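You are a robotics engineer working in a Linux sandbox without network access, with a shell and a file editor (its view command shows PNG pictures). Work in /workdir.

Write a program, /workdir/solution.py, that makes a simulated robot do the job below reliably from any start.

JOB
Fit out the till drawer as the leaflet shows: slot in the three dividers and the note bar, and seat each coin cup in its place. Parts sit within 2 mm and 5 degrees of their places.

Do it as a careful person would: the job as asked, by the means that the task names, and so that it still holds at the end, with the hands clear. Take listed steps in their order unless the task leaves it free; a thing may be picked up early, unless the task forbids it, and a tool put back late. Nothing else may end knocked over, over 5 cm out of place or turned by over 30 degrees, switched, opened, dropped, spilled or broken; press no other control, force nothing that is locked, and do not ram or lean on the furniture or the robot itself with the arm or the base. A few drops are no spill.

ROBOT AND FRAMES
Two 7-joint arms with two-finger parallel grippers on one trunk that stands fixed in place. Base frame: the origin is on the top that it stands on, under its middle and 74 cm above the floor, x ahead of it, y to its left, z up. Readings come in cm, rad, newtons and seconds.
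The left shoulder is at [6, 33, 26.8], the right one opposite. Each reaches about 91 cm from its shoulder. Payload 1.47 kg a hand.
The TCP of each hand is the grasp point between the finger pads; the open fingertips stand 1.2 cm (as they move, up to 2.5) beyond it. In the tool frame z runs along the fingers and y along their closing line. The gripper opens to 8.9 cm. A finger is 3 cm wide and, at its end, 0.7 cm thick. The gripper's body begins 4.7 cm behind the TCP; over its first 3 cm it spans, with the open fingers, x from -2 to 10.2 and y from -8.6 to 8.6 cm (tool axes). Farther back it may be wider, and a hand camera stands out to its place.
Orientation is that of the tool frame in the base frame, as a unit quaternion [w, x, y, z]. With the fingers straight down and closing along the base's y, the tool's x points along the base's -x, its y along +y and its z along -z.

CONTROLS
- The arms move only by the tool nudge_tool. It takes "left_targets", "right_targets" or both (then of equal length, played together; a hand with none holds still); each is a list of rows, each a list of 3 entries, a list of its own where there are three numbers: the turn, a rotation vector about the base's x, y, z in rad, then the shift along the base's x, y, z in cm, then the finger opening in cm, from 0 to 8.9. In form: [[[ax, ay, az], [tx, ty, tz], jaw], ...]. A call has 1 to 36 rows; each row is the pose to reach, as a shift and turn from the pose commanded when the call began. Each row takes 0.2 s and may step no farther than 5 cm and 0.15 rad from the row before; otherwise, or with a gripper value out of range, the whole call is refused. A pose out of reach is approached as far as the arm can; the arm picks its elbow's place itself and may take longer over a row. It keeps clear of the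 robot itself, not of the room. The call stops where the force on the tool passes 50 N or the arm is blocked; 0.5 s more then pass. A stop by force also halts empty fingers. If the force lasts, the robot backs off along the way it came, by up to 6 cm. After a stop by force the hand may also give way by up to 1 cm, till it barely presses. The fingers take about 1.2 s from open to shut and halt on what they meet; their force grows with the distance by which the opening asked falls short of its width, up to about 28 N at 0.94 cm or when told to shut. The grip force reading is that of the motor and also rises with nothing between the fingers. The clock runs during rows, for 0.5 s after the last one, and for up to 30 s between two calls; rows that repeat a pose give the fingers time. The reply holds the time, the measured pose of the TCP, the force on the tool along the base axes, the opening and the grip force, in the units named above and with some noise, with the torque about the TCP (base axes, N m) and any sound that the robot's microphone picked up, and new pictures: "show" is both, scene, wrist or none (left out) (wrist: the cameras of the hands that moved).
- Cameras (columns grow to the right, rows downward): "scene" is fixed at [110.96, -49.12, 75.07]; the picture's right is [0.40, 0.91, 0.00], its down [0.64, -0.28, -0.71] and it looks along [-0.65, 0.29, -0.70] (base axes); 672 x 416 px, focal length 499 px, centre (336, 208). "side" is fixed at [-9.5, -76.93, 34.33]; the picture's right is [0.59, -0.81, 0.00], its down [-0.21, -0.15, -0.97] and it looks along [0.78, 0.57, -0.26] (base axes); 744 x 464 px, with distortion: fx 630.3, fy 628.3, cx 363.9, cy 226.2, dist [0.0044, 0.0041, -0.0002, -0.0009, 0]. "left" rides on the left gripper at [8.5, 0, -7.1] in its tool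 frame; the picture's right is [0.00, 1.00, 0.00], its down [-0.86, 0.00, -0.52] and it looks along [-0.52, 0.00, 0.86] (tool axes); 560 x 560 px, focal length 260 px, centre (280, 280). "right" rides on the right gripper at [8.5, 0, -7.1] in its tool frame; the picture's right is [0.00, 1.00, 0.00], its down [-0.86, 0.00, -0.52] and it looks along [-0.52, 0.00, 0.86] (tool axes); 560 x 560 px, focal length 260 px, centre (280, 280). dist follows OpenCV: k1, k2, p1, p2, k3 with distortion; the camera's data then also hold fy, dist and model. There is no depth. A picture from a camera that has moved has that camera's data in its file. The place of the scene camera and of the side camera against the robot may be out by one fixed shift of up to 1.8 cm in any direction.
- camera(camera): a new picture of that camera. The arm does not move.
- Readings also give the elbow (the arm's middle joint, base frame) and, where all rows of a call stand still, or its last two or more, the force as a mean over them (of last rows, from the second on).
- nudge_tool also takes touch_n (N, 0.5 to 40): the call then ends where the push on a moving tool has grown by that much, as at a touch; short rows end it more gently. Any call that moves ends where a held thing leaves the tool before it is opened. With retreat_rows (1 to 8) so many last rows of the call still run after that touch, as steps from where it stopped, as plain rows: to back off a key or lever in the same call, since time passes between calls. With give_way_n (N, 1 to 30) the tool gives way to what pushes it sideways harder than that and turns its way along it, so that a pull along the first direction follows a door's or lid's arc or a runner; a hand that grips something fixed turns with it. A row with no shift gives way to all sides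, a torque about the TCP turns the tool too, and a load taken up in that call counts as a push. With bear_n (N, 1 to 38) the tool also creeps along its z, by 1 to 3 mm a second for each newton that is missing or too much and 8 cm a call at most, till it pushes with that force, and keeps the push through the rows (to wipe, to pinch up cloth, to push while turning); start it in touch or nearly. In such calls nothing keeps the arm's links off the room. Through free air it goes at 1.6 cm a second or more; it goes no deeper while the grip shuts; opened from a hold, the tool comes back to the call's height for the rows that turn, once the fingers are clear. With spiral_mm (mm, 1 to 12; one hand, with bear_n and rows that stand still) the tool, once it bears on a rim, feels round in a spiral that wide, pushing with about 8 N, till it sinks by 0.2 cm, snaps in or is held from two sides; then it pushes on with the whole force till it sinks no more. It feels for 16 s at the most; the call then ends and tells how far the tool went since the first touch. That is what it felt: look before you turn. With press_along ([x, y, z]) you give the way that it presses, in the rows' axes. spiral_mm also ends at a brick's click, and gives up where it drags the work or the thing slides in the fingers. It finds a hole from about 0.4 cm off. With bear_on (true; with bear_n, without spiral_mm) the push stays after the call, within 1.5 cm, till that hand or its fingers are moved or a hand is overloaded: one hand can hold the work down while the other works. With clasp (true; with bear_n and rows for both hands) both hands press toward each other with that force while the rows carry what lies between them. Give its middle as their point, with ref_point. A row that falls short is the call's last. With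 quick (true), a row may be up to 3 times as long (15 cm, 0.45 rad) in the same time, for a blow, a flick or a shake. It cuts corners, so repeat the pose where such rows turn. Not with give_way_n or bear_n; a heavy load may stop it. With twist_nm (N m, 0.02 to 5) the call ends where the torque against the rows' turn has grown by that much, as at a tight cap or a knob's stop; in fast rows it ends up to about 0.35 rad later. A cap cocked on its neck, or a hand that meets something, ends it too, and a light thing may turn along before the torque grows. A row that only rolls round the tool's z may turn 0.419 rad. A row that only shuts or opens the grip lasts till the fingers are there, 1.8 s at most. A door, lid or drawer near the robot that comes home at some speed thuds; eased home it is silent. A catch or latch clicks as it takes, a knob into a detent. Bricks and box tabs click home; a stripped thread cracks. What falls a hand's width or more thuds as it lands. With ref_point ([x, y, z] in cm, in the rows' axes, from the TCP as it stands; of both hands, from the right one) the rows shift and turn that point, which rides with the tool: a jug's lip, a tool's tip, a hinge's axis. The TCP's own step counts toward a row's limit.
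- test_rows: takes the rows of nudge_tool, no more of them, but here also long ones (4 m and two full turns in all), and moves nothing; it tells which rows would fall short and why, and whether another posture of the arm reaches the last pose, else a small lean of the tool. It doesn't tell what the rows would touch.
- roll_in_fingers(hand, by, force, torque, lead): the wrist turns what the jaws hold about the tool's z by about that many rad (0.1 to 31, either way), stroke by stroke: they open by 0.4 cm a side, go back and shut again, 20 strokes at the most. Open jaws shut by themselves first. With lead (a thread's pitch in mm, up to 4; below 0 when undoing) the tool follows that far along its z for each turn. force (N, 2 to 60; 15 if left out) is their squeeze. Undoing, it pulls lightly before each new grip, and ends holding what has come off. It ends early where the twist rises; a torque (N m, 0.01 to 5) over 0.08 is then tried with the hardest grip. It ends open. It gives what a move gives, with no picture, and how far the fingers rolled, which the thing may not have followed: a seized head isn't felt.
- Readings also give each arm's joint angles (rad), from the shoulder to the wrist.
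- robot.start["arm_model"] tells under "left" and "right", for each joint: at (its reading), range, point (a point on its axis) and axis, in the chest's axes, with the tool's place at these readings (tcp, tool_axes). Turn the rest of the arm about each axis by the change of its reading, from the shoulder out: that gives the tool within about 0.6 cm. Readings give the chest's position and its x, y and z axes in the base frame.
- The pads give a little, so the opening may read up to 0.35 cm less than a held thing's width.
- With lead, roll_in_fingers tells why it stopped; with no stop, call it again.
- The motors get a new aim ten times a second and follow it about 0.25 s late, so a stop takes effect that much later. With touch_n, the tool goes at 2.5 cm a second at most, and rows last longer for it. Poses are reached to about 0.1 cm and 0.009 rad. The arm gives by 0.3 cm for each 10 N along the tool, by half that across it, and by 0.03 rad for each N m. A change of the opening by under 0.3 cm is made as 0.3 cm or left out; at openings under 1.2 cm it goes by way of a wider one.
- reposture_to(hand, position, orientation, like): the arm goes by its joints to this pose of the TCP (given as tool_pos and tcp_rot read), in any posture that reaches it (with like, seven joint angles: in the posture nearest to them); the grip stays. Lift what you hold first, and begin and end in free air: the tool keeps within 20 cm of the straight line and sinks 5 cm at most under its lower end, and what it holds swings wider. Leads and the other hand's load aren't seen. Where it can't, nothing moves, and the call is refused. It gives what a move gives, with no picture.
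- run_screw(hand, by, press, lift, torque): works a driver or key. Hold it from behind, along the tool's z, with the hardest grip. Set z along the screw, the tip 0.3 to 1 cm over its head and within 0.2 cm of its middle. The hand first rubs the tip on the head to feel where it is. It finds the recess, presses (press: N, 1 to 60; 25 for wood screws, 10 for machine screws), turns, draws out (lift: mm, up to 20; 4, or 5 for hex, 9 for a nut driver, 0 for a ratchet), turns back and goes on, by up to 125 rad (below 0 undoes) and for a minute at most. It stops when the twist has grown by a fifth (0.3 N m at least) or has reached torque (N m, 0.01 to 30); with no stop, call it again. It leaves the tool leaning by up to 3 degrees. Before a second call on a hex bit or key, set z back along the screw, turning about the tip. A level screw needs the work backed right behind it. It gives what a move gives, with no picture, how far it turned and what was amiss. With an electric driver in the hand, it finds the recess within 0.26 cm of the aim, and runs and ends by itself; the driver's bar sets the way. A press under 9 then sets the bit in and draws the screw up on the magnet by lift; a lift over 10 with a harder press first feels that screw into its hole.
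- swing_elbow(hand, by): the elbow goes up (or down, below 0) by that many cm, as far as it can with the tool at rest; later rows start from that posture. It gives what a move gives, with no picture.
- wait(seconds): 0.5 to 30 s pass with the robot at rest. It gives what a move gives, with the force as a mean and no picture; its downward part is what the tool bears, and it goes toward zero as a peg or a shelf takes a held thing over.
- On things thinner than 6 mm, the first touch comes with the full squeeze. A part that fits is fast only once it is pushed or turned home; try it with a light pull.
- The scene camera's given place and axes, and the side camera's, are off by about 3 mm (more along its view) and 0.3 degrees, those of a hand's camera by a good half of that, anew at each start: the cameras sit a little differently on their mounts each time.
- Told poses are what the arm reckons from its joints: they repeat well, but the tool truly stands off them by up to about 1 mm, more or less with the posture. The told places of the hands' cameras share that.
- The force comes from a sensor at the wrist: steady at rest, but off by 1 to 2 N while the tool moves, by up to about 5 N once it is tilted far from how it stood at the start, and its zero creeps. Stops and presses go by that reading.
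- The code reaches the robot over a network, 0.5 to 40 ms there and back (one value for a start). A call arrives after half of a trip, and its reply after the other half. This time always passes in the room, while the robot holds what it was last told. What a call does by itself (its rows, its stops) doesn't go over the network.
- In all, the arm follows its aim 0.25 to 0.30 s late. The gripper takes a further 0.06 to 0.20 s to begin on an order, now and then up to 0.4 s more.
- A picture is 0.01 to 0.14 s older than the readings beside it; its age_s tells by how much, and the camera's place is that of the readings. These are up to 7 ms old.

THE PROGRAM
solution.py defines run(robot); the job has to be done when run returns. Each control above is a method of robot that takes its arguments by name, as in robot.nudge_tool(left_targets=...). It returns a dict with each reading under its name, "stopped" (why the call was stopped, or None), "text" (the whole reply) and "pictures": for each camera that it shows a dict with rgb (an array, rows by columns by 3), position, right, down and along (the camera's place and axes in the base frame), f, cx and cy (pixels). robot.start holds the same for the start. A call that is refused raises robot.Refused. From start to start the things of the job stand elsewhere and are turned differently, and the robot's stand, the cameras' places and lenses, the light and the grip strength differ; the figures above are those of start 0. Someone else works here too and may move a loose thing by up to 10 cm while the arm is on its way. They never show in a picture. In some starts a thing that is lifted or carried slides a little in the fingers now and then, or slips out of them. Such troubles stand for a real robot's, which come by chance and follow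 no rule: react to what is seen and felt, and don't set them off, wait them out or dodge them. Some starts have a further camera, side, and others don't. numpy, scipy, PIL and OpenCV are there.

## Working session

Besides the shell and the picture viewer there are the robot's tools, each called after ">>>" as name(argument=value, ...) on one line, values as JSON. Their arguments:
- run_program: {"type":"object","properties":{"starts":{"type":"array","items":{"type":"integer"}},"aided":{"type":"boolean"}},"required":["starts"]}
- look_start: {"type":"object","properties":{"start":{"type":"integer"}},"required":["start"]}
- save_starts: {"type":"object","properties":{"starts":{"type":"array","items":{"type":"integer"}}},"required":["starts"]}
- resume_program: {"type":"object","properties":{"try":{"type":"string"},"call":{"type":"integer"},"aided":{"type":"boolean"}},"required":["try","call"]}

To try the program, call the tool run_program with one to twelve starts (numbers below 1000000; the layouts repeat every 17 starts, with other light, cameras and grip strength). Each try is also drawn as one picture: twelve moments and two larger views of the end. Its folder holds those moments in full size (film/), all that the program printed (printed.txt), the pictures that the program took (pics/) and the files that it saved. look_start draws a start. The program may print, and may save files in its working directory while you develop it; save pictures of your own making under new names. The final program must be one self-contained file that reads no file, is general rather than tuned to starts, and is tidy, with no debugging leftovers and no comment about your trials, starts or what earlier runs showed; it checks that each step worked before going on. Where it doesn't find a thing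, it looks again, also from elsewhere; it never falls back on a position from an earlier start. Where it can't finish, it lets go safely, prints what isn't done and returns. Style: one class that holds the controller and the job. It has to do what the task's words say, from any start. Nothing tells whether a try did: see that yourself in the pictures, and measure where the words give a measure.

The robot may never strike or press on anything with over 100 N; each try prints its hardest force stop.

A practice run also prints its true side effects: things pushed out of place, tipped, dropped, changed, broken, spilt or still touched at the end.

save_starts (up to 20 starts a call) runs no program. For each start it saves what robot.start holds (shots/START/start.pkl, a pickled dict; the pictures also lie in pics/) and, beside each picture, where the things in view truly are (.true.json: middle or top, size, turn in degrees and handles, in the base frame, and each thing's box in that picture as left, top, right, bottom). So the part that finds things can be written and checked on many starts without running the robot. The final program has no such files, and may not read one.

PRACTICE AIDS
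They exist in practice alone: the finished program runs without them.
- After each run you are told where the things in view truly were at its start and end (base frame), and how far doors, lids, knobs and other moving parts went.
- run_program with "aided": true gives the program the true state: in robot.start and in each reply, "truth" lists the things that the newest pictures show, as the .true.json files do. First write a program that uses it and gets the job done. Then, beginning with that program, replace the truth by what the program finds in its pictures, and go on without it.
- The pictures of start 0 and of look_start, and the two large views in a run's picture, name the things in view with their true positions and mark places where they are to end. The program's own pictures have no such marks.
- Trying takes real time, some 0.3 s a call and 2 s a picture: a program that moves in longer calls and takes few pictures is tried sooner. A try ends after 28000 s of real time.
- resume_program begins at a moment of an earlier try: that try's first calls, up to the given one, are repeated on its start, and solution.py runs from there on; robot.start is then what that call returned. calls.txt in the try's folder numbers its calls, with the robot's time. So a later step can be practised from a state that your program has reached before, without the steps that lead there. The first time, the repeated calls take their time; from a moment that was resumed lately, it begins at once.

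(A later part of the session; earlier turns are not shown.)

```bash
cd /workdir; cat src/b_vision.py src/c_search.py
```

```text
# ------------------------------------------------------------------------------------- pictures

def make_view(picture, mount, hands, slack):
    """A picture with its camera.

    The camera truly stands at told @ mount.pose @ sway: the mount's error is shared by all the
    camera's pictures, and the sway is the arm's error in this one, of about the size of slack.
    hands lists the (pose, boxes) of the grippers that may hide things.
    """
    told = make_pose(picture["position"])
    told[:3, :3] = Rotation.from_matrix(np.stack([picture[k] for k in ("right", "down", "along")], 1)).as_matrix()
    return SimpleNamespace(rgb=cv2.GaussianBlur(np.asarray(picture["rgb"], np.float32), (0, 0), 0.6),
                           focal=picture["f"], centre=np.array([picture["cx"], picture["cy"]]) - 0.5,
                           told=told, mount=mount, sway=np.eye(4), hands=hands, slack=slack)


def camera_pose(view):
    return view.told @ view.mount.pose @ view.sway


def project(view, points):
    local = transform(inverse(camera_pose(view)), points)
    return view.centre + view.focal * local[..., :2] / np.maximum(local[..., 2:], 1e-3)


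def point_at_height(view, pixel, z):
    camera = camera_pose(view)
    ray = camera[:3, :3] @ np.append((pixel - view.centre) / view.focal, 1)
    return camera[:3, 3] + ray * (z - camera[2, 3]) / min(ray[2], -1e-3)


def sample(image, pixels):
    """The image's values at a grid (rows, columns, 2) of pixel positions."""
    pixels = np.clip(pixels, -1e4, 1e4).astype(np.float32)
    return cv2.remap(image, pixels, None, cv2.INTER_CUBIC, borderMode=cv2.BORDER_REPLICATE)


def in_sight(view, points, solids):
    """Which points lie in the picture with none of the solids, (pose, boxes), in front of them."""
    pixels = project(view, points)
    seen = np.all((pixels > 3) & (pixels < np.array(view.rgb.shape[1::-1]) - 4), axis=1)
    eye = camera_pose(view)[:3, 3]
    for grow, group in ((0.1, view.hands), (-0.004, solids)):
        for pose, boxes in group:
            start = transform(inverse(pose), eye)
            rays = transform(inverse(pose), points[seen]) - start + 1e-9
            enter, leave = 0.0, 1.0
            for axis in range(3):
                a = (boxes[:, 0, axis] - grow - start[axis]) / rays[:, axis, None]
                b = (boxes[:, 1, axis] + grow - start[axis]) / rays[:, axis, None]
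                enter, leave = np.maximum(enter, np.minimum(a, b)), np.minimum(leave, np.maximum(a, b))
            seen[seen] = ~np.any(enter < leave, axis=1)
    return seen


def solids_of(things):
    return [(thing.pose, thing.shape.boxes) for thing in things]


def edge_points(view, thing, others):
    """Points along the thing's edges that the view can show, a few pixels apart."""
    edges = thing.shape.edges
    ends = project(view, transform(thing.pose, edges))
    lengths = np.linalg.norm(ends[:, 1] - ends[:, 0], axis=1)
    counts = np.minimum(np.ceil((lengths - 3) / 4), 120).astype(int).clip(0)
    edge = np.repeat(np.arange(len(edges)), counts)
    share = np.concatenate([(np.arange(n) + 1) / (n + 1) for n in counts])[:, None]
    along = edges[edge, 1] - edges[edge, 0]
    local = edges[edge, 0] + share * along
    world = transform(thing.pose, local)
    seen = in_sight(view, world, solids_of([thing, *(t for t in others if t is not thing)]))
    local, along, edge = local[seen], along[seen], edge[seen]
    pixels = project(view, transform(thing.pose, local))
    tangent = unit(project(view, transform(thing.pose, local + 0.01 * unit(along))) - pixels)
    normal = tangent[:, ::-1] * (1, -1)
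    a, b = cKDTree(pixels).query_pairs(4.0, output_type="ndarray").T
    gap = np.abs(np.sum((pixels[a] - pixels[b]) * normal[a], axis=1))
    merged = (edge[a] != edge[b]) & (np.abs(np.sum(normal[a] * normal[b], axis=1)) > 0.9) & (gap < 2.8)
    crowded = np.zeros(len(pixels), bool)
    crowded[a[merged]] = crowded[b[merged]] = True
    return SimpleNamespace(local=local, pixels=pixels, tangent=tangent, normal=normal, edge=edge, crowded=crowded,
                           weight=np.where(crowded, 0.3, 1.0) / np.sqrt(np.bincount(edge)[edge] + 4))


def edge_profiles(view, points, reach):
    """Steps along the points' normals, the contrast across them there, and where it peaks as an edge does."""
    steps = np.arange(-reach - 1, reach + 1.01, 0.5)
    line = points.pixels[:, None] + steps[:, None] * points.normal[:, None]
    before, middle, after = (sample(view.rgb, line + k * points.tangent[:, None]) for k in (-1, 0, 1))
    profile = (before + middle + after) / 3
    across = np.linalg.norm(profile[:, 2:] - profile[:, :-2], axis=2)
    askew = np.linalg.norm(after - before, axis=2)[:, 2:-2] / 2
    left, peak, right = across[:, :-2], across[:, 1:-1], across[:, 2:]
    noise = 3.0 + 0.02 * profile[:, 2:-2].mean(axis=2)
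    valid = (peak >= left) & (peak > right) & (peak > noise) & (askew < 0.6 * peak)
    return steps[2:-2] + 0.25 * valid * (right - left) / np.maximum(2 * peak - left - right, 1e-6), peak * valid


def edge_misses(view, points, reach):
    """For each point: how far along its normal the picture's edge lies (nan if none), and its contrast."""
    steps, contrast = edge_profiles(view, points, reach)
    best = np.arange(len(steps)), np.argmax(np.sqrt(contrast) * np.exp(-(steps / reach) ** 2), axis=1)
    return np.where(contrast[best] > 0, steps[best], np.nan), contrast[best]


def level_moves(span, swing):
    """The ways in which a thing slides and turns on the level, as shifts and turns."""
    return np.array([(span, 0, 0, 0, 0, 0), (0, span, 0, 0, 0, 0), (0, 0, 0, 0, 0, swing)], float)


def snap(views, thing, others, moves):
    """Move the thing, by up to each of three moves, to where the most of its edges meet those of the pictures."""
    middle = transform(thing.pose, thing.shape.middle)
    sizes = np.linalg.norm(moves * np.repeat([1, thing.shape.high[0] / 2], 3), axis=1)
    grid = np.array(list(product(*(np.linspace(-1, 1, 2 * min(int(size / 0.07), 12) + 3) for size in sizes))))
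    score = -1e-3 * np.abs(grid).sum(axis=1)
    for view in views:
        points = edge_points(view, thing, others)
        if len(points.local):
            world = transform(thing.pose, points.local)
            ways = [0.01 * (move[:3] + np.cross(move[3:], world - middle)) for move in moves]
            slopes = [np.sum((project(view, world + way) - points.pixels) * points.normal, axis=1) for way in ways]
            steps = np.float32(grid) @ np.float32(slopes) * 100
            reach = np.ceil(np.abs(steps).max())
            contrast = edge_profiles(view, points, reach)[1]
            merit = cv2.GaussianBlur(contrast / (contrast + 10), (9, 1), 2.0) * points.weight[:, None]
            score += merit[np.arange(len(merit)), np.int32(2 * (steps + reach) + 0.5)].sum(axis=1)
    best = grid[score.argmax()] @ moves
    thing.pose = moved(turned(thing.pose, middle, best[3:]), best[:3])


def fit(views, loose, others=(), reaches=(3, 3, 2, 1.5, 1.5), calibrate=False):
    """Move things until their edges lie on those in the pictures.

    loose lists (thing, spread): how far the thing may be off its present pose, as six numbers in
    its own axes. The others only hide edges. The views' sway is fitted along, and with calibrate
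    also the mount of the first view's camera.
    """
    things = [thing for thing, _ in loose]
    unknowns = [(thing, "pose", thing.pose, spread) for thing, spread in loose]
    unknowns += [(view, "sway", np.eye(4), np.repeat([view.slack, view.slack / 40], 3)) for view in views]
    if calibrate:
        unknowns.append((views[0].mount, "pose", np.eye(4), np.repeat([0.2, 0.005], 3)))
    stiffness = 1 / np.concatenate([spread for *_, spread in unknowns]) ** 2
    for reach in reaches:
        matrix = np.diag(stiffness)
        pull = -stiffness * np.concatenate([offset(getattr(o, name), prior) for o, name, prior, _ in unknowns])
        for (i, thing), (j, view) in product(enumerate(things), enumerate(views)):
            points = edge_points(view, thing, (*things, *others))
            if not len(points.local):
                continue
            miss, contrast = edge_misses(view, points, reach)
            relative = inverse(camera_pose(view)) @ thing.pose
            seen = transform(relative, points.local)
            slope = np.c_[points.normal, -np.sum(points.normal * seen[:, :2], axis=1) / seen[:, 2]]
            slope *= view.focal / seen[:, 2:]
            own = slope @ relative[:3, :3]
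            rows = np.zeros((len(miss), len(unknowns), 6))
            rows[:, i] = np.c_[own, np.cross(points.local, own)]
            rows[:, len(things) + j] = -np.c_[slope, np.cross(seen, slope)]
            if calibrate and view.mount is views[0].mount:
                rows[:, -1] = rows[:, len(things) + j]
            rows = rows.reshape(len(miss), -1)
            weight = np.isfinite(miss) * np.where(points.crowded, 0.1, 1.0) * np.minimum(contrast / 20, 1)
            miss = np.nan_to_num(miss)
            weight /= (1 + (miss / (0.4 * reach)) ** 2) ** 2
            weight /= 0.1 + (0.01 + (0.012 * view.focal / seen[:, 2]) ** 2) * np.bincount(points.edge)[points.edge]
            matrix += rows.T @ (rows * weight[:, None])
            pull += rows.T @ (weight * miss)
        for (owner, name, _, _), step in zip(unknowns, np.linalg.solve(matrix, pull).reshape(-1, 6)):
            setattr(owner, name, getattr(owner, name) @ make_pose(step[:3], step[3:]))


def agreement(views, thing, others=()):
    """The share of the thing's edges that the pictures bear out; short edges count nearly as long ones."""
    found = total = 0.0
    for view in views:
        points = edge_points(view, thing, others)
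        if len(points.local):
            miss, _ = edge_misses(view, points, 1.5)
            found += points.weight[np.abs(miss) < np.where(points.crowded, 1.6, 0.9)].sum()
            total += points.weight.sum()
    return found / (total + 1.0)


def best_match(views, thing, others, poses, moves, spread):
    """Fit the thing from each of the poses. Gives the best agreement and the pose that has it."""
    others, best = [other for other in others if other is not thing], (0.0, thing.pose)
    for pose in poses:
        trial, trial_views = copy(thing), [copy(view) for view in views]
        trial.pose = pose
        snap(trial_views, trial, others, moves)
        fit(trial_views, [(trial, spread)], others)
        best = max(best, (agreement(trial_views, trial, others), trial.pose), key=lambda match: match[0])
    return best


def track(views, thing, others, moves, spread):
    """Fit a thing that should be where it was. It is taken to have moved only if that fits clearly better."""
    kept = best_match(views, thing, others, [thing.pose], 0.15 * moves, spread)
    shifted = best_match(views, thing, others, [thing.pose], moves, np.multiply(spread, (3, 1, 3, 1, 3, 1)))
    return shifted if shifted[0] > kept[0] + 0.1 else kept


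def register(view, thing, others):
    """Set the view's sway so that the picture's thing lies on the known one. Gives their agreement."""
    starts = [moved(thing.pose, rise * UP) for rise in (0, -0.35, 0.35)]
    rigid = copy(view)
    rigid.slack = 1e-3
    score, seen = best_match([rigid], thing, others, starts, level_moves(0.9, 0.02), np.repeat([0.3, 0.008], 3))
    view.sway = inverse(view.told @ view.mount.pose) @ thing.pose @ inverse(seen) @ camera_pose(view)
    return score


# ------------------------------------------------------------------------------------ searching

def pictured_plane(view, z, centre, half, cell, known):
    """The picture laid onto a square of the level plane at height z: colours, points, and which are of use.

    Those on the hands and on the edges of known things are of no use in a search.
    """
    steps = np.arange(-half, half, cell)
    points = np.stack([*np.meshgrid(steps + centre[0], steps + centre[1]), np.full((len(steps),) * 2, z)], -1)
    pixels = project(view, points)
    free = np.ones(view.rgb.shape[:2], np.float32)
    for thing in known:
        for pixel in edge_points(view, thing, known).pixels:
            cv2.circle(free, np.int32(pixel.round()).tolist(), 3, 0, -1)
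    useful = in_sight(view, points.reshape(-1, 3), ()).reshape(points.shape[:2]) & (sample(free, pixels) > 0.5)
    return sample(view.rgb, pixels), points, useful


def outline_matches(view, shape, centre, half, known, count, cell=0.25):
    """The likeliest poses, up to a half turn, of a shape that stands on the table, by the edges of its top."""
    level = shape.edges[0, 0, 2]
    edges = shape.edges[np.all(shape.edges[..., 2] == level, axis=1), :, :2]
    radius = np.linalg.norm(edges, axis=2).max()
    image, points, useful = pictured_plane(view, level, centre, half + radius, cell, known)
    image = 100 * np.log(image.clip(0) + 25)
    gradient = np.stack([cv2.Sobel(image, cv2.CV_32F, *order) / 8 for order in ((1, 0), (0, 1))], -1)
    energy = np.sum(gradient ** 2, axis=(2, 3)) + 1e-6
    strength = cv2.erode(useful.astype(np.float32), None) * energy / (energy + 40)
    reach = int(radius / cell) + 2
    best, best_yaw = np.zeros_like(strength), np.zeros_like(strength)
    lengths = np.abs(edges[:, 1] - edges[:, 0])
    for yaw in np.arange(0, np.pi, min(0.35 / radius, 0.1)):
        axes = np.array([[np.cos(yaw), np.sin(yaw)], [-np.sin(yaw), np.cos(yaw)]], np.float32)
        score = 0
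        for axis in (0, 1):
            stencil = np.zeros((2 * reach + 1,) * 2, np.uint8)
            lines = (edges[lengths.argmax(axis=1) == axis] @ axes / cell + reach) * 16
            cv2.polylines(stencil, np.int32(lines.round()), False, 255, 1, cv2.LINE_AA, 4)
            square = np.sum(np.tensordot(gradient, axes[1 - axis], 1) ** 2, axis=2) / energy
            stencil = stencil.astype(np.float32) * lengths[:, axis].sum() / max(stencil.sum(), 1)
            score += cv2.filter2D(strength * square ** 4, -1, stencil, borderType=cv2.BORDER_CONSTANT)
        best_yaw[score > best] = yaw
        best = np.maximum(best, score)
    poses = []
    for _ in range(count):
        peak = np.unravel_index(best.argmax(), best.shape)
        poses.append(make_pose((*points[peak][:2], 0), best_yaw[peak] * UP))
        best[np.linalg.norm(points - points[peak], axis=2) < 1.5] = 0
    return poses


def edge_maps(view, known):
    """For each of 12 directions, how clearly each pixel lies on an edge that runs that way and is no known thing's."""
    image = 100 * np.log(view.rgb.clip(0) + 25)
    gradient = np.stack([cv2.Sobel(image, cv2.CV_32F, *order) / 8 for order in ((1, 0), (0, 1))], -1)
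    energy = np.sum(gradient ** 2, axis=(2, 3)) + 1e-6
    grid = np.moveaxis(np.indices(view.rgb.shape[:2])[::-1, ::4, ::4], 0, -1)
    rays = np.concatenate([(grid - view.centre) / view.focal, np.ones_like(grid[..., :1])], -1)
    clear = in_sight(view, transform(camera_pose(view), 30 * rays).reshape(-1, 3), ()).reshape(grid.shape[:2])
    strength = cv2.resize(np.float32(clear), view.rgb.shape[1::-1]) * energy / (energy + 30)
    explained = [edge_points(view, thing, known) for thing in known]
    maps = []
    for angle in np.arange(12) * np.pi / 12:
        normal = np.float32([-np.sin(angle), np.cos(angle)])
        maps.append(strength * (np.sum((gradient @ normal) ** 2, axis=2) / energy) ** 5)
        for points in explained:
            along = np.abs(points.normal @ normal) > 0.93
            for pixel, tangent in zip(points.pixels[along], points.tangent[along]):
                cv2.line(maps[-1], *np.int32([pixel - 3 * tangent + 0.5, pixel + 3 * tangent + 0.5]).tolist(), 0, 3)
    return np.stack(maps)


def line_support(view, maps, lines, count):
    """How well the edge maps bear out each of the lines (..., 2, 3), tried at so many points."""
    start, end = np.moveaxis(project(view, lines).clip(-1e4, 1e4), -2, 0)
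    way = np.int32(np.arctan2(*np.moveaxis(end - start, -1, 0)[::-1]) % np.pi * 12 / np.pi + 0.5) % 12
    pixels = start[..., None, :] + (np.arange(count)[:, None] + 0.5) / count * (end - start)[..., None, :]
    pixels = np.int32(pixels + 0.5).clip(0, np.array(maps.shape[:0:-1]) - 1)
    return maps[way[..., None], pixels[..., 1], pixels[..., 0]].mean(axis=-1)


def straight_edges(views, maps, count):
    """The clearest long straight edges in space that lie near the table, each as its two ends."""
    levels = np.arange(-0.1, 11, 0.15)
    found = []
    for view, own in zip(views, maps):
        for channel in cv2.split(np.uint8(np.sqrt(255 * view.rgb.clip(0, 255)))):
            segments = cv2.createLineSegmentDetector().detect(channel)[0]
            segments = np.reshape([] if segments is None else segments, (-1, 2, 2))
            for segment in segments[np.linalg.norm(segments[:, 0] - segments[:, 1], axis=1) > 40]:
                ends = [point_at_height(view, pixel, levels[:, None]) for pixel in segment]
                lines = np.stack(np.broadcast_arrays(ends[0][:, None], ends[1]), 2).reshape(-1, 2, 3)
                length = np.linalg.norm(lines[:, 1] - lines[:, 0], axis=1)
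                fitting = (np.abs(lines[:, 1, 2] - lines[:, 0, 2]) < 0.5 * length) & (length > 4) & (length < 25)
                if fitting.any() and line_support(view, own, lines[0], 12) > 0.4:
                    support = sum(line_support(*pair, lines[fitting], 8) for pair in zip(views, maps))
                    best = np.flatnonzero(fitting)[support.argmax()]
                    found.append((support.max() + 0.05 * length[best], lines[best]))
    edges = []
    for _, line in sorted(found, key=lambda edge: -edge[0]):
        if all(np.linalg.norm(np.cross(line - a, unit(b - a)), axis=1).max() > 0.3 for a, b in edges):
            edges.append(line)
    return edges[:count]


def box_support(views, maps, shape, poses):
    """How well the edge maps bear out the shape's outer box at each of the poses."""
    pairs = np.array([(a, a + step) for step in (1, 2, 4) for a in range(8) if not a & step])
    edges = shape.corners[pairs]
    lines = np.einsum("nij,ekj->neki", poses[:, :3, :3], edges) + poses[:, None, None, :3, 3]
    outward = np.sign(edges.mean(axis=1) - shape.middle)
    weights = np.linalg.norm(edges[:, 1] - edges[:, 0], axis=1) ** 0.7
    score = -10.0 * (lines[..., 2].min(axis=(1, 2)) < -0.5)
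    for view, own in zip(views, maps):
        eye = np.einsum("nji,nj->ni", poses[:, :3, :3], camera_pose(view)[:3, 3] - poses[:, :3, 3])
        facing = np.any((eye[:, None] - edges[:, 0]) * outward > 0, axis=2)
        score += (facing * (line_support(view, own, lines, 14) - 0.15)) @ weights
    return score


def slat_matches(views, shape, known, count):
    """The likeliest poses of a slat's outer box, with one of its long edges on a straight edge of the views.

    It is tried flat, on edge and at the slant that fits best.
    """
    maps = [edge_maps(view, known) for view in views]
    rolls = np.array([[make_pose(turn=(roll, 0, 0)) @ make_pose((0, side * shape.high[1], 0))
                       for roll in np.arange(160) * np.pi / 80] for side in (1, -1)])
    shifts = np.array([make_pose((x, 0, 0)) for x in np.arange(-10, 10, 0.12)])
    matches = []
    for start, end in straight_edges(views, maps, 16):
        along = unit(end - start)
        line = make_pose((start + end) / 2, heading(along) * UP) @ make_pose(turn=(0, -np.arcsin(along[2]), 0))
        for rolled in line @ rolls:
            for pose in (rolled[box_support(views, maps, shape, rolled).argmax()], *rolled[::40]):
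                support = box_support(views, maps, shape, pose @ shifts)
                best = pose @ shifts[support.argmax()]
                if in_work_area(best[:3, 3]) and buried(shape, best, known) < 0.15:
                    matches.append((support.max() - 5 * hovers(shape, best, known), best))
    return list(islice(distinct(shape, [pose for _, pose in sorted(matches, key=lambda match: -match[0])]), count))


def distinct(shape, poses):
    """The poses without those in which the shape fills about the same box as in an earlier one."""
    kept = []
    for pose in poses:
        if all(min(apart(shape, flip, other) for flip in flips(shape, pose)) > 0.4 for other in kept):
            kept.append(pose)
            yield pose


def has_colour(rgb, colour):
    """Which of the white-balanced colours are those of the cup of that colour."""
    hue, saturation, value = np.moveaxis(cv2.cvtColor(np.float32(rgb).clip(0, 255), cv2.COLOR_RGB2HSV), -1, 0)
    middle, tolerance, least = CUP_HUES[colour]
    return (np.abs((hue - middle + 180) % 360 - 180) < tolerance * saturation) & (saturation > least) & (value > 12)


def colour_patches(view, colour):
    """Outlines of the patches of a cup's colour that could, by their size, be the most of a cup."""
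    mask = has_colour(view.rgb * view.mount.gain, colour).astype(np.uint8)
    mask = cv2.morphologyEx(cv2.morphologyEx(mask, cv2.MORPH_OPEN, None), cv2.MORPH_CLOSE, np.ones((5, 5)))
    patches = []
    for contour in cv2.findContours(mask, cv2.RETR_EXTERNAL, cv2.CHAIN_APPROX_SIMPLE)[0]:
        pixels = contour[:, 0].astype(float)
        spot = point_at_height(view, (pixels.min(0) + pixels.max(0)) / 2, CUP_RIM)
        depth = transform(inverse(camera_pose(view)), spot)[2]
        if depth < 60 and 12 < cv2.contourArea(contour) * (depth / view.focal) ** 2 < 110:
            patches.append(SimpleNamespace(view=view, pixels=pixels, spot=spot))
    return patches


def cup_rests(tilts, heights):
    """Poses of a cup's middle when it is tipped by each of the tilts, to all sides, over ground of each height."""
    turns = [tilt * direction(yaw) for tilt in tilts for yaw in np.arange(8 if tilt else 1) * np.pi / 4]
    return [grounded(CUP, make_pose(turn=turn), height) @ make_pose(CUP.middle) for turn in turns for height in heights]


def patch_matches(views, colour, rests, freedom):
    """Poses of a cup whose outlines are those of the coloured patches, within freedom of one of the rests."""
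    ways = np.array([(np.cos(a), np.sin(a)) for a in np.arange(0, 2 * np.pi, np.pi / 16)])
    corners = np.unique(CUP.edges.reshape(-1, 3), axis=0)
    patches = [colour_patches(view, colour) for view in views]
    for patch in sum(patches, []):
        extents = patch.pixels @ ways.T
        beyond = patch.pixels[extents.argmax(axis=0)] + 3 * ways
        patch.extent = extents.max(axis=0) + 1
        patch.whole = in_sight(patch.view, np.array([point_at_height(patch.view, p, CUP_RIM) for p in beyond]), ())
    matches = []
    for group in product(*(found or [None] for found in patches)):
        group = [patch for patch in group if patch]
        if not group or np.ptp([patch.spot for patch in group], axis=0).max() > 5:
            continue

        def misses(change, start):
            points = transform(moved(start, change[:3], change[3:]), corners - CUP.middle)
            gaps = [(project(p.view, points) @ ways.T).max(axis=0) - p.extent for p in group]
            gaps = [np.where(p.whole, gap, np.minimum(gap, 0)) for p, gap in zip(group, gaps)]
            return np.concatenate([*gaps, change / (3, 3, 5 * freedom, freedom, freedom, 3)])

        spot = np.mean([patch.spot for patch in group], axis=0) * (1, 1, 0)
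        for rest, yaw in product(rests, np.arange(4) * np.pi / 4):
            start = moved(rest, spot - rest[:3, 3] * (1, 1, 0)) @ make_pose(turn=yaw * UP)
            result = least_squares(misses, np.zeros(6), loss="soft_l1", ftol=1e-3, max_nfev=25, args=(start,))
            pose = moved(start, result.x[:3], result.x[3:]) @ make_pose(-CUP.middle)
            matches.append((result.cost / len(group), pose))
    poses = []
    for _, pose in sorted(matches, key=lambda match: match[0]):
        if all(cKDTree(transform(other, corners)).query(transform(pose, corners))[0].max() > 0.4 for other in poses):
            poses.append(pose)
    return poses
```

>>> run_program(starts=[125,126,127,128,129,130,131,132,133,134,135,136], aided=false)

```text
start 125: the program ran to its end; ended at 271 s after 212 calls; force stops 0; side effects: none; picture: runs/039_start125/film.png
truly, at the start (base frame, cm): till drawer middle [55.9, -16.1, 2.8], turned 6.0 degrees; walnut coin divider middle [27.4, -23.4, 2.9], turned 87.0 degrees; birch note divider middle [23.1, -23.2, 2.9], turned 87.0 degrees; birch note divider middle [31.7, -23.7, 2.9], turned -93.0 degrees; walnut note bar middle [36.0, -23.9, 3.5], turned 87.0 degrees; red coin cup middle [82.9, -10.5, 3.6], turned 72.0 degrees; yellow coin cup middle [76.7, -35.2, 3.6], turned 174.0 degrees; blue coin cup middle [76.8, -19.9, 3.6], turned 88.0 degrees; till drawer leaflet middle [61.4, 13.2, 13.3], turned -1.0 degrees; divider parts board middle [29.6, -23.6, 1.3], turned -3.0 degrees
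truly, at the end (base frame, cm): till drawer middle [56.0, -16.2, 2.8], turned 6.0 degrees; walnut coin divider middle [56.5, -20.4, 2.9], turned 6.0 degrees; birch note divider middle [59.7, -14.8, 2.9], turned 96.0 degrees; birch note divider middle [52.0, -15.7, 2.9], turned 97.0 degrees; walnut note bar middle [55.5, -11.3, 5.2], turned -174.0 degrees; red coin cup middle [49.1, -24.3, 3.0], turned 7.0 degrees; yellow coin cup middle [56.8, -23.5, 3.0], turned -173.0 degrees; blue coin cup middle [64.6, -22.6, 3.0], turned 6.0 degrees; coin cup board middle [77.8, -22.6, 0.6], turned -1.0 degrees; till drawer leaflet middle [61.4, 13.2, 13.3], turned -1.0 degrees; divider parts board middle [29.6, -23.6, 1.3], turned -3.0 degrees

start 126: the program ran to its end; ended at 284 s after 218 calls; force stops 0; side effects: none; picture: runs/039_start126/film.png
truly, at the start (base frame, cm): till drawer middle [54.9, -17.9, 2.8], turned -1.0 degrees; walnut coin divider middle [25.8, -21.8, 2.9], turned 107.0 degrees; birch note divider middle [21.7, -23.0, 2.9], turned 107.0 degrees; birch note divider middle [29.9, -20.5, 2.9], turned -73.0 degrees; walnut note bar middle [34.1, -19.2, 3.5], turned 107.0 degrees; red coin cup middle [73.7, -11.4, 3.6], turned 4.0 degrees; yellow coin cup middle [75.3, -31.8, 3.6], turned -143.0 degrees; blue coin cup middle [74.8, -20.2, 3.6], turned -77.0 degrees; till drawer leaflet middle [52.8, 16.2, 13.3], turned 6.0 degrees; divider parts board middle [27.9, -21.1, 1.3], turned 17.0 degrees
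truly, at the end (base frame, cm): till drawer middle [55.0, -17.9, 2.8], turned -1.0 degrees; walnut coin divider middle [54.9, -22.1, 2.9], turned -1.0 degrees; birch note divider middle [58.9, -17.0, 2.9], turned 89.0 degrees; birch note divider middle [51.1, -16.8, 2.9], turned 89.0 degrees; walnut note bar middle [55.1, -12.9, 5.2], turned 179.0 degrees; red coin cup middle [47.0, -25.0, 3.0], turned 179.0 degrees; yellow coin cup middle [54.8, -25.2, 3.0], turned -2.0 degrees; blue coin cup middle [62.6, -25.4, 3.0], turned -2.0 degrees; coin cup board middle [77.7, -22.1, 0.6], turned 5.0 degrees; divider parts board middle [27.8, -21.2, 1.3], turned 17.0 degrees; till drawer leaflet middle [52.8, 16.2, 13.3], turned 6.0 degrees

start 127: the simulator could not run this start; take another

start 128: the program ran to its end; ended at 316 s after 250 calls; force stops 0; side effects: none; picture: runs/039_start128/film.png
truly, at the start (base frame, cm): till drawer middle [54.5, -15.7, 2.8], turned 0.0 degrees; walnut coin divider middle [27.7, -20.9, 2.9], turned 84.0 degrees; birch note divider middle [23.4, -20.4, 2.9], turned 84.0 degrees; birch note divider middle [32.0, -21.3, 2.9], turned -96.0 degrees; walnut note bar middle [36.4, -21.8, 3.5], turned 84.0 degrees; red coin cup middle [73.2, -17.0, 3.6], turned -94.0 degrees; yellow coin cup middle [76.2, -33.8, 3.6], turned 167.0 degrees; blue coin cup middle [81.7, -22.0, 3.6], turned -141.0 degrees; till drawer leaflet middle [44.1, 15.8, 13.3], turned 9.0 degrees; divider parts board middle [29.9, -21.1, 1.3], turned -6.0 degrees
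truly, at the end (base frame, cm): till drawer middle [54.6, -15.7, 2.8], turned 0.0 degrees; walnut coin divider middle [54.6, -19.8, 2.9], turned 0.0 degrees; birch note divider middle [50.7, -14.6, 2.9], turned 90.0 degrees; birch note divider middle [58.6, -14.7, 2.9], turned 90.0 degrees; walnut note bar middle [54.7, -10.6, 5.2], turned 0.0 degrees; red coin cup middle [46.8, -22.9, 3.0], turned 180.0 degrees; yellow coin cup middle [54.6, -22.9, 3.0], turned 0.0 degrees; blue coin cup middle [62.4, -23.0, 3.0], turned -1.0 degrees; till drawer leaflet middle [44.1, 15.8, 13.3], turned 9.0 degrees; coin cup board middle [77.9, -22.2, 0.6], turned -5.0 degrees; divider parts board middle [29.9, -21.1, 1.3], turned -6.0 degrees
the blue cup is not where it was

start 129: the program ran to its end; ended at 546 s after 372 calls; force stops 0; side effects: none; picture: runs/039_start129/film.png
truly, at the start (base frame, cm): till drawer middle [55.9, -15.5, 2.8], turned -3.0 degrees; walnut coin divider middle [27.2, -21.0, 2.9], turned 82.0 degrees; birch note divider middle [23.0, -20.4, 2.9], turned 82.0 degrees; birch note divider middle [31.5, -21.6, 2.9], turned -98.0 degrees; walnut note bar middle [35.8, -22.3, 3.5], turned 82.0 degrees; red coin cup middle [83.7, -11.9, 3.1], turned 96.0 degrees; yellow coin cup middle [71.3, -35.9, 3.2], turned -161.0 degrees; blue coin cup middle [80.3, -22.1, 3.6], turned -137.0 degrees; coin cup board middle [77.2, -22.1, 0.6], turned 5.0 degrees; till drawer leaflet middle [43.5, 17.4, 13.3], turned 7.0 degrees; divider parts board middle [29.4, -21.3, 1.3], turned -8.0 degrees
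truly, at the end (base frame, cm): till drawer middle [55.7, -15.5, 2.8], turned -3.0 degrees; walnut coin divider middle [55.5, -19.8, 2.9], turned -3.0 degrees; birch note divider middle [51.9, -14.3, 2.9], turned 87.0 degrees; birch note divider middle [59.7, -14.8, 2.9], turned 87.0 degrees; walnut note bar middle [56.0, -10.6, 5.2], turned -3.0 degrees; red coin cup middle [47.6, -22.4, 3.0], turned -3.0 degrees; yellow coin cup middle [55.4, -22.8, 3.0], turned 177.0 degrees; blue coin cup middle [63.2, -23.3, 3.0], turned -3.0 degrees; coin cup board middle [77.2, -22.1, 0.6], turned 6.0 degrees; till drawer leaflet middle [43.5, 17.4, 13.3], turned 7.0 degrees; divider parts board middle [29.3, -21.3, 1.3], turned -8.0 degrees
the coin divider slipped out of the fingers
the second note divider slipped out of the fingers
the blue cup slipped out of the fingers

start 130: the program ran to its end; ended at 366 s after 258 calls; force stops 0; side effects: none; picture: runs/039_start130/film.png
truly, at the start (base frame, cm): till drawer middle [52.9, -17.4, 2.8], turned 1.0 degrees; walnut coin divider middle [26.4, -21.9, 2.9], turned 93.0 degrees; birch note divider middle [22.1, -22.1, 2.9], turned 93.0 degrees; birch note divider middle [30.7, -21.7, 2.9], turned -87.0 degrees; walnut note bar middle [35.1, -21.5, 3.5], turned 93.0 degrees; red coin cup middle [82.8, -10.9, 3.3], turned -15.0 degrees; yellow coin cup middle [70.0, -30.7, 3.3], turned 179.0 degrees; blue coin cup middle [76.4, -20.0, 3.6], turned 3.0 degrees; till drawer leaflet middle [45.2, 14.3, 13.3], turned 4.0 degrees; divider parts board middle [28.6, -21.8, 1.3], turned 3.0 degrees
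truly, at the end (base frame, cm): till drawer middle [53.0, -17.4, 2.8], turned 1.0 degrees; walnut coin divider middle [53.1, -21.6, 2.9], turned 1.0 degrees; birch note divider middle [56.9, -16.3, 2.9], turned 91.0 degrees; birch note divider middle [49.1, -16.5, 2.9], turned 91.0 degrees; walnut note bar middle [52.9, -12.4, 5.2], turned -179.0 degrees; red coin cup middle [45.4, -24.9, 3.0], turned -179.0 degrees; yellow coin cup middle [53.2, -24.7, 3.0], turned 2.0 degrees; blue coin cup middle [61.0, -24.5, 3.0], turned 1.0 degrees; divider parts board middle [28.5, -21.8, 1.3], turned 3.0 degrees; till drawer leaflet middle [45.2, 14.3, 13.3], turned 4.0 degrees; coin cup board middle [76.4, -20.0, 0.6], turned 3.0 degrees

start 131: the program ran to its end; ended at 326 s after 247 calls; force stops 0; side effects: none; picture: runs/039_start131/film.png
truly, at the start (base frame, cm): till drawer middle [54.8, -14.5, 2.8], turned -177.0 degrees; walnut coin divider middle [26.3, -22.5, 2.9], turned 85.0 degrees; birch note divider middle [22.0, -22.2, 2.9], turned 85.0 degrees; birch note divider middle [30.6, -22.9, 2.9], turned -95.0 degrees; walnut note bar middle [35.0, -23.2, 3.5], turned 85.0 degrees; red coin cup middle [82.8, -14.5, 3.6], turned -164.0 degrees; yellow coin cup middle [75.5, -35.8, 3.6], turned 128.0 degrees; blue coin cup middle [74.3, -24.8, 3.6], turned -66.0 degrees; coin cup board middle [77.6, -22.7, 0.6], turned 0.0 degrees; till drawer leaflet middle [51.5, 13.8, 13.3], turned -7.0 degrees; divider parts board middle [28.5, -22.7, 1.3], turned -5.0 degrees
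truly, at the end (base frame, cm): till drawer middle [54.8, -14.4, 2.8], turned -177.0 degrees; walnut coin divider middle [54.5, -10.2, 2.9], turned -177.0 degrees; birch note divider middle [58.7, -15.2, 2.9], turned -87.0 degrees; birch note divider middle [50.9, -15.6, 2.9], turned -87.0 degrees; walnut note bar middle [55.1, -19.4, 5.2], turned -177.0 degrees; red coin cup middle [62.2, -6.6, 3.0], turned -177.0 degrees; yellow coin cup middle [54.4, -7.1, 3.0], turned -177.0 degrees; blue coin cup middle [46.6, -7.5, 3.0], turned 3.0 degrees; till drawer leaflet middle [51.5, 13.8, 13.3], turned -7.0 degrees; coin cup board middle [77.6, -22.7, 0.6], turned 0.0 degrees; divider parts board middle [28.5, -22.7, 1.3], turned -5.0 degrees

start 132: the program ran to its end; ended at 324 s after 235 calls; force stops 0; side effects: none; picture: runs/039_start132/film.png
truly, at the start (base frame, cm): till drawer middle [53.6, -18.5, 2.8], turned -6.0 degrees; walnut coin divider middle [26.5, -22.0, 2.9], turned 88.0 degrees; birch note divider middle [22.2, -21.8, 2.9], turned 88.0 degrees; birch note divider middle [30.8, -22.1, 2.9], turned -92.0 degrees; walnut note bar middle [35.2, -22.3, 3.5], turned 88.0 degrees; red coin cup middle [83.4, -12.8, 3.6], turned -22.0 degrees; yellow coin cup middle [74.8, -33.5, 3.6], turned 8.0 degrees; blue coin cup middle [82.7, -22.9, 3.6], turned 99.0 degrees; till drawer leaflet middle [45.0, 12.8, 13.3], turned -3.0 degrees; divider parts board middle [28.7, -22.0, 1.3], turned -2.0 degrees
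truly, at the end (base frame, cm): till drawer middle [53.6, -18.5, 2.8], turned -6.0 degrees; walnut coin divider middle [53.1, -22.6, 2.9], turned 174.0 degrees; birch note divider middle [49.8, -17.1, 2.9], turned 84.0 degrees; birch note divider middle [57.6, -17.9, 2.9], turned 84.0 degrees; walnut note bar middle [54.1, -13.5, 5.2], turned 174.0 degrees; red coin cup middle [45.0, -24.9, 3.0], turned 174.0 degrees; yellow coin cup middle [52.8, -25.7, 3.0], turned 174.0 degrees; blue coin cup middle [60.6, -26.6, 3.0], turned -6.0 degrees; till drawer leaflet middle [45.0, 12.8, 13.3], turned -3.0 degrees; coin cup board middle [77.8, -20.7, 0.6], turned -6.0 degrees; divider parts board middle [28.6, -22.0, 1.3], turned -2.0 degrees

start 133: the program ran to its end; ended at 318 s after 235 calls; force stops 0; side effects: none; picture: runs/039_start133/film.png
truly, at the start (base frame, cm): till drawer middle [54.5, -15.0, 2.8], turned 0.0 degrees; walnut coin divider middle [27.2, -22.6, 2.9], turned 96.0 degrees; birch note divider middle [23.0, -23.0, 2.9], turned 96.0 degrees; birch note divider middle [31.5, -22.1, 2.9], turned -84.0 degrees; walnut note bar middle [35.9, -21.7, 3.5], turned 96.0 degrees; red coin cup middle [80.9, -10.6, 3.6], turned 106.0 degrees; yellow coin cup middle [70.4, -36.8, 3.3], turned 40.0 degrees; blue coin cup middle [82.0, -20.8, 3.6], turned -159.0 degrees; divider parts board middle [29.4, -22.3, 1.3], turned 6.0 degrees; till drawer leaflet middle [58.9, 16.4, 13.3], turned -9.0 degrees
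truly, at the end (base frame, cm): till drawer middle [54.7, -15.0, 2.8], turned 0.0 degrees; walnut coin divider middle [54.7, -19.2, 2.9], turned 0.0 degrees; birch note divider middle [58.6, -14.0, 2.9], turned 90.0 degrees; birch note divider middle [50.8, -14.0, 2.9], turned 90.0 degrees; walnut note bar middle [54.7, -10.0, 5.2], turned -180.0 degrees; red coin cup middle [47.0, -22.3, 3.0], turned 0.0 degrees; yellow coin cup middle [54.8, -22.3, 3.0], turned 0.0 degrees; blue coin cup middle [62.6, -22.2, 3.0], turned 180.0 degrees; coin cup board middle [77.4, -23.2, 0.6], turned -4.0 degrees; till drawer leaflet middle [58.9, 16.4, 13.3], turned -9.0 degrees; divider parts board middle [29.3, -22.4, 1.3], turned 6.0 degrees

start 134: the program ran to its end; ended at 323 s after 242 calls; force stops 0; side effects: none; picture: runs/039_start134/film.png
truly, at the start (base frame, cm): till drawer middle [53.1, -18.9, 2.8], turned -91.0 degrees; walnut coin divider middle [25.8, -24.7, 2.9], turned 92.0 degrees; birch note divider middle [21.5, -24.8, 2.9], turned 92.0 degrees; birch note divider middle [30.1, -24.5, 2.9], turned -88.0 degrees; walnut note bar middle [34.5, -24.3, 3.5], turned 92.0 degrees; red coin cup middle [82.7, -8.2, 3.2], turned -25.0 degrees; yellow coin cup middle [76.9, -34.1, 3.6], turned 119.0 degrees; blue coin cup middle [73.8, -23.5, 3.6], turned 81.0 degrees; till drawer leaflet middle [53.4, 14.6, 13.3], turned -13.0 degrees; divider parts board middle [28.0, -24.6, 1.3], turned 2.0 degrees
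truly, at the end (base frame, cm): till drawer middle [53.1, -18.8, 2.8], turned -91.0 degrees; walnut coin divider middle [48.9, -18.8, 2.9], turned 89.0 degrees; birch note divider middle [54.0, -22.7, 2.9], turned -1.0 degrees; birch note divider middle [54.1, -14.9, 2.9], turned -1.0 degrees; walnut note bar middle [58.1, -18.9, 5.2], turned 89.0 degrees; red coin cup middle [45.9, -10.9, 3.0], turned -90.0 degrees; yellow coin cup middle [45.8, -18.7, 3.0], turned 90.0 degrees; blue coin cup middle [45.7, -26.6, 3.0], turned 89.0 degrees; coin cup board middle [77.4, -22.8, 0.6], turned 3.0 degrees; divider parts board middle [27.8, -24.6, 1.3], turned 2.0 degrees; till drawer leaflet middle [53.4, 14.6, 13.3], turned -13.0 degrees

start 135: the program ran to its end; ended at 289 s after 219 calls; force stops 0; side effects: none; picture: runs/039_start135/film.png
truly, at the start (base frame, cm): till drawer middle [53.9, -23.3, 2.8], turned -174.0 degrees; walnut coin divider middle [26.4, -21.8, 2.9], turned 91.0 degrees; birch note divider middle [22.1, -21.9, 2.9], turned 91.0 degrees; birch note divider middle [30.7, -21.8, 2.9], turned -89.0 degrees; walnut note bar middle [35.1, -21.7, 3.5], turned 91.0 degrees; red coin cup middle [73.6, -11.0, 3.6], turned 157.0 degrees; yellow coin cup middle [78.3, -33.4, 3.6], turned -40.0 degrees; blue coin cup middle [73.2, -23.5, 3.6], turned -113.0 degrees; till drawer leaflet middle [44.1, 16.5, 13.3], turned 6.0 degrees; divider parts board middle [28.6, -21.8, 1.3], turned 1.0 degrees
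truly, at the end (base frame, cm): till drawer middle [54.0, -23.2, 2.8], turned -174.0 degrees; walnut coin divider middle [53.6, -19.1, 2.9], turned -174.0 degrees; birch note divider middle [50.3, -24.6, 2.9], turned -84.0 degrees; birch note divider middle [58.0, -23.8, 2.9], turned -84.0 degrees; walnut note bar middle [54.6, -28.2, 5.2], turned -174.0 degrees; red coin cup middle [61.1, -15.2, 3.0], turned -174.0 degrees; yellow coin cup middle [53.4, -16.0, 3.0], turned 5.0 degrees; blue coin cup middle [45.5, -16.7, 3.0], turned -174.0 degrees; coin cup board middle [76.1, -22.3, 0.6], turned 3.0 degrees; till drawer leaflet middle [44.1, 16.5, 13.3], turned 6.0 degrees; divider parts board middle [28.6, -21.8, 1.3], turned 0.0 degrees

start 136: the program ran to its end; ended at 326 s after 238 calls; force stops 0; side effects: none; picture: runs/039_start136/film.png
truly, at the start (base frame, cm): till drawer middle [54.9, -18.0, 2.8], turned -1.0 degrees; walnut coin divider middle [27.0, -21.8, 2.9], turned 96.0 degrees; birch note divider middle [22.7, -22.2, 2.9], turned 96.0 degrees; birch note divider middle [31.3, -21.3, 2.9], turned -84.0 degrees; walnut note bar middle [35.7, -20.8, 3.5], turned 96.0 degrees; red coin cup middle [82.4, -12.1, 3.6], turned -40.0 degrees; yellow coin cup middle [75.1, -31.6, 3.6], turned 71.0 degrees; blue coin cup middle [77.8, -21.0, 3.6], turned 1.0 degrees; till drawer leaflet middle [55.3, 13.0, 13.3], turned -3.0 degrees; divider parts board middle [29.2, -21.5, 1.3], turned 6.0 degrees; coin cup board middle [77.8, -21.0, 0.6], turned 1.0 degrees
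truly, at the end (base frame, cm): till drawer middle [54.8, -17.9, 2.8], turned -1.0 degrees; walnut coin divider middle [54.8, -22.1, 2.9], turned 179.0 degrees; birch note divider middle [50.9, -16.9, 2.9], turned 89.0 degrees; birch note divider middle [58.7, -17.0, 2.9], turned 89.0 degrees; walnut note bar middle [54.9, -12.9, 5.2], turned 179.0 degrees; red coin cup middle [47.0, -25.1, 3.0], turned 179.0 degrees; yellow coin cup middle [54.8, -25.2, 3.0], turned 0.0 degrees; blue coin cup middle [62.6, -25.3, 3.0], turned -1.0 degrees; coin cup board middle [77.8, -21.0, 0.6], turned 1.0 degrees; till drawer leaflet middle [55.3, 13.0, 13.3], turned -3.0 degrees; divider parts board middle [29.2, -21.5, 1.3], turned 6.0 degrees
```

```bash
cd /workdir; cp solution.py final_039.py; ls runs/039_start129 runs/039_start129/film; ls runs/039_start129/pics | head; cat runs/039_start129/printed.txt
cat > chk.py <<'E'
import sys, numpy as np
# start: drawer(x,y,yaw), coin, noteA, noteB, bar, red, yellow, blue (x,y,z,yaw)
def check(n, d, *parts):
    a=np.radians(d[2]); ex=np.array([np.cos(a),np.sin(a)]); ey=np.array([-np.sin(a),np.cos(a)])
    c=np.array(d[:2])+ey
    names=['coin','note','note','bar','red','yellow','blue']
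    want=[(0,-5.2,2.85,0,180),(3.9,0,2.85,90,360),(3.9,0,2.85,90,360),(0,4,5.2,0,180),(-7.8,-8.3,3.0,0,180),(0,-8.3,3.0,0,180),(7.8,-8.3,3.0,0,180)]
    errs=[];angs=[]
    for nm,w,p in zip(names,want,parts):
        r=np.array(p[:2])-c; x,y=r@ex,r@ey
        if nm=='note': x=abs(x)
        errs.append(np.linalg.norm([x-w[0],y-w[1],p[2]-w[2]])*10)
        angs.append(abs((p[3]-d[2]-w[3]+w[4]/2)%w[4]-w[4]/2))
    print(n,'mm',np.round(errs,1),'deg',max(angs))
if __name__=='__main__':
    check(125,(56,-16.2,6),(56.5,-20.4,2.9,6),(59.7,-14.8,2.9,96),(52,-15.7,2.9,97),(55.5,-11.3,5.2,-174),(49.1,-24.3,3,7),(56.8,-23.5,3,-173),(64.6,-22.6,3,6))
    check(126,(55,-17.9,-1),(54.9,-22.1,2.9,-1),(58.9,-17,2.9,89),(51.1,-16.8,2.9,89),(55.1,-12.9,5.2,179),(47,-25,3,179),(54.8,-25.2,3,-2),(62.6,-25.4,3,-2))
    check(128,(54.6,-15.7,0),(54.6,-19.8,2.9,0),(50.7,-14.6,2.9,90),(58.6,-14.7,2.9,90),(54.7,-10.6,5.2,0),(46.8,-22.9,3,180),(54.6,-22.9,3,0),(62.4,-23,3,-1))
    check(129,(55.7,-15.5,-3),(55.5,-19.8,2.9,-3),(51.9,-14.3,2.9,87),(59.7,-14.8,2.9,87),(56,-10.6,5.2,-3),(47.6,-22.4,3,-3),(55.4,-22.8,3,177),(63.2,-23.3,3,-3))
    check(130,(53,-17.4,1),(53.1,-21.6,2.9,1),(56.9,-16.3,2.9,91),(49.1,-16.5,2.9,91),(52.9,-12.4,5.2,-179),(45.4,-24.9,3,-179),(53.2,-24.7,3,2),(61,-24.5,3,1))
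    check(131,(54.8,-14.4,-177),(54.5,-10.2,2.9,-177),(58.7,-15.2,2.9,-87),(50.9,-15.6,2.9,-87),(55.1,-19.4,5.2,-177),(62.2,-6.6,3,-177),(54.4,-7.1,3,-177),(46.6,-7.5,3,3))
    check(132,(53.6,-18.5,-6),(53.1,-22.6,2.9,174),(49.8,-17.1,2.9,84),(57.6,-17.9,2.9,84),(54.1,-13.5,5.2,174),(45,-24.9,3,174),(52.8,-25.7,3,174),(60.6,-26.6,3,-6))
    check(133,(54.7,-15,0),(54.7,-19.2,2.9,0),(58.6,-14,2.9,90),(50.8,-14,2.9,90),(54.7,-10,5.2,-180),(47,-22.3,3,0),(54.8,-22.3,3,0),(62.6,-22.2,3,180))
    check(134,(53.1,-18.8,-91),(48.9,-18.8,2.9,89),(54,-22.7,2.9,-1),(54.1,-14.9,2.9,-1),(58.1,-18.9,5.2,89),(45.9,-10.9,3,-90),(45.8,-18.7,3,90),(45.7,-26.6,3,89))
    check(135,(54,-23.2,-174),(53.6,-19.1,2.9,-174),(50.3,-24.6,2.9,-84),(58,-23.8,2.9,-84),(54.6,-28.2,5.2,-174),(61.1,-15.2,3,-174),(53.4,-16,3,5),(45.5,-16.7,3,-174))
    check(136,(54.8,-17.9,-1),(54.8,-22.1,2.9,179),(50.9,-16.9,2.9,89),(58.7,-17,2.9,89),(54.9,-12.9,5.2,179),(47,-25.1,3,179),(54.8,-25.2,3,0),(62.6,-25.3,3,-1))
E
python chk.py
```

```text
runs/039_start129:
calls.txt
film
film.png
pics
printed.txt
solution.py

runs/039_start129/film:
00_0s.png
01_24s.png
02_53s.png
03_76s.png
04_107s.png
05_139s.png
06_178s.png
07_228s.png
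08_289s.png
09_357s.png
10_444s.png
11_546s.png
000_left.json
000_left.png
000_right.json
000_right.png
000_scene.json
000_scene.png
000_side.json
000_side.png
010_right.json
010_right.png
the coin divider slipped out of the fingers
the second note divider slipped out of the fingers
the blue cup slipped out of the fingers
125 mm [0.8 0.9 1.  0.8 1.  0.5 0.9] deg 1.0
126 mm [0.6 0.6 0.6 0.1 1.  0.7 1. ] deg 1.0
128 mm [1.1 1.1 1.1 1.4 1.  1.  0. ] deg 1.0
129 mm [1.2 0.7 1.2 1.  0.7 0.8 1.4] deg 0.0
130 mm [0.6 0.6 0.6 0.1 1.  0.7 1. ] deg 1.0
131 mm [0.9 0.7 0.8 0.4 1.  0.2 0.3] deg 0.0
132 mm [1.1 0.6 0.5 0.4 0.9 0.7 0.3] deg 0.0
133 mm [0.5 0.5 0.5 0.  1.  1.  1.4] deg 0.0
134 mm [0.9 0.6 0.9 0.1 0.5 0.3 1.3] deg 1.0
135 mm [1.  0.9 0.5 0.8 1.3 1.7 0.6] deg 1.0
136 mm [0.9 0.9 0.6 0.1 1.3 1.3 1.3] deg 1.0
```

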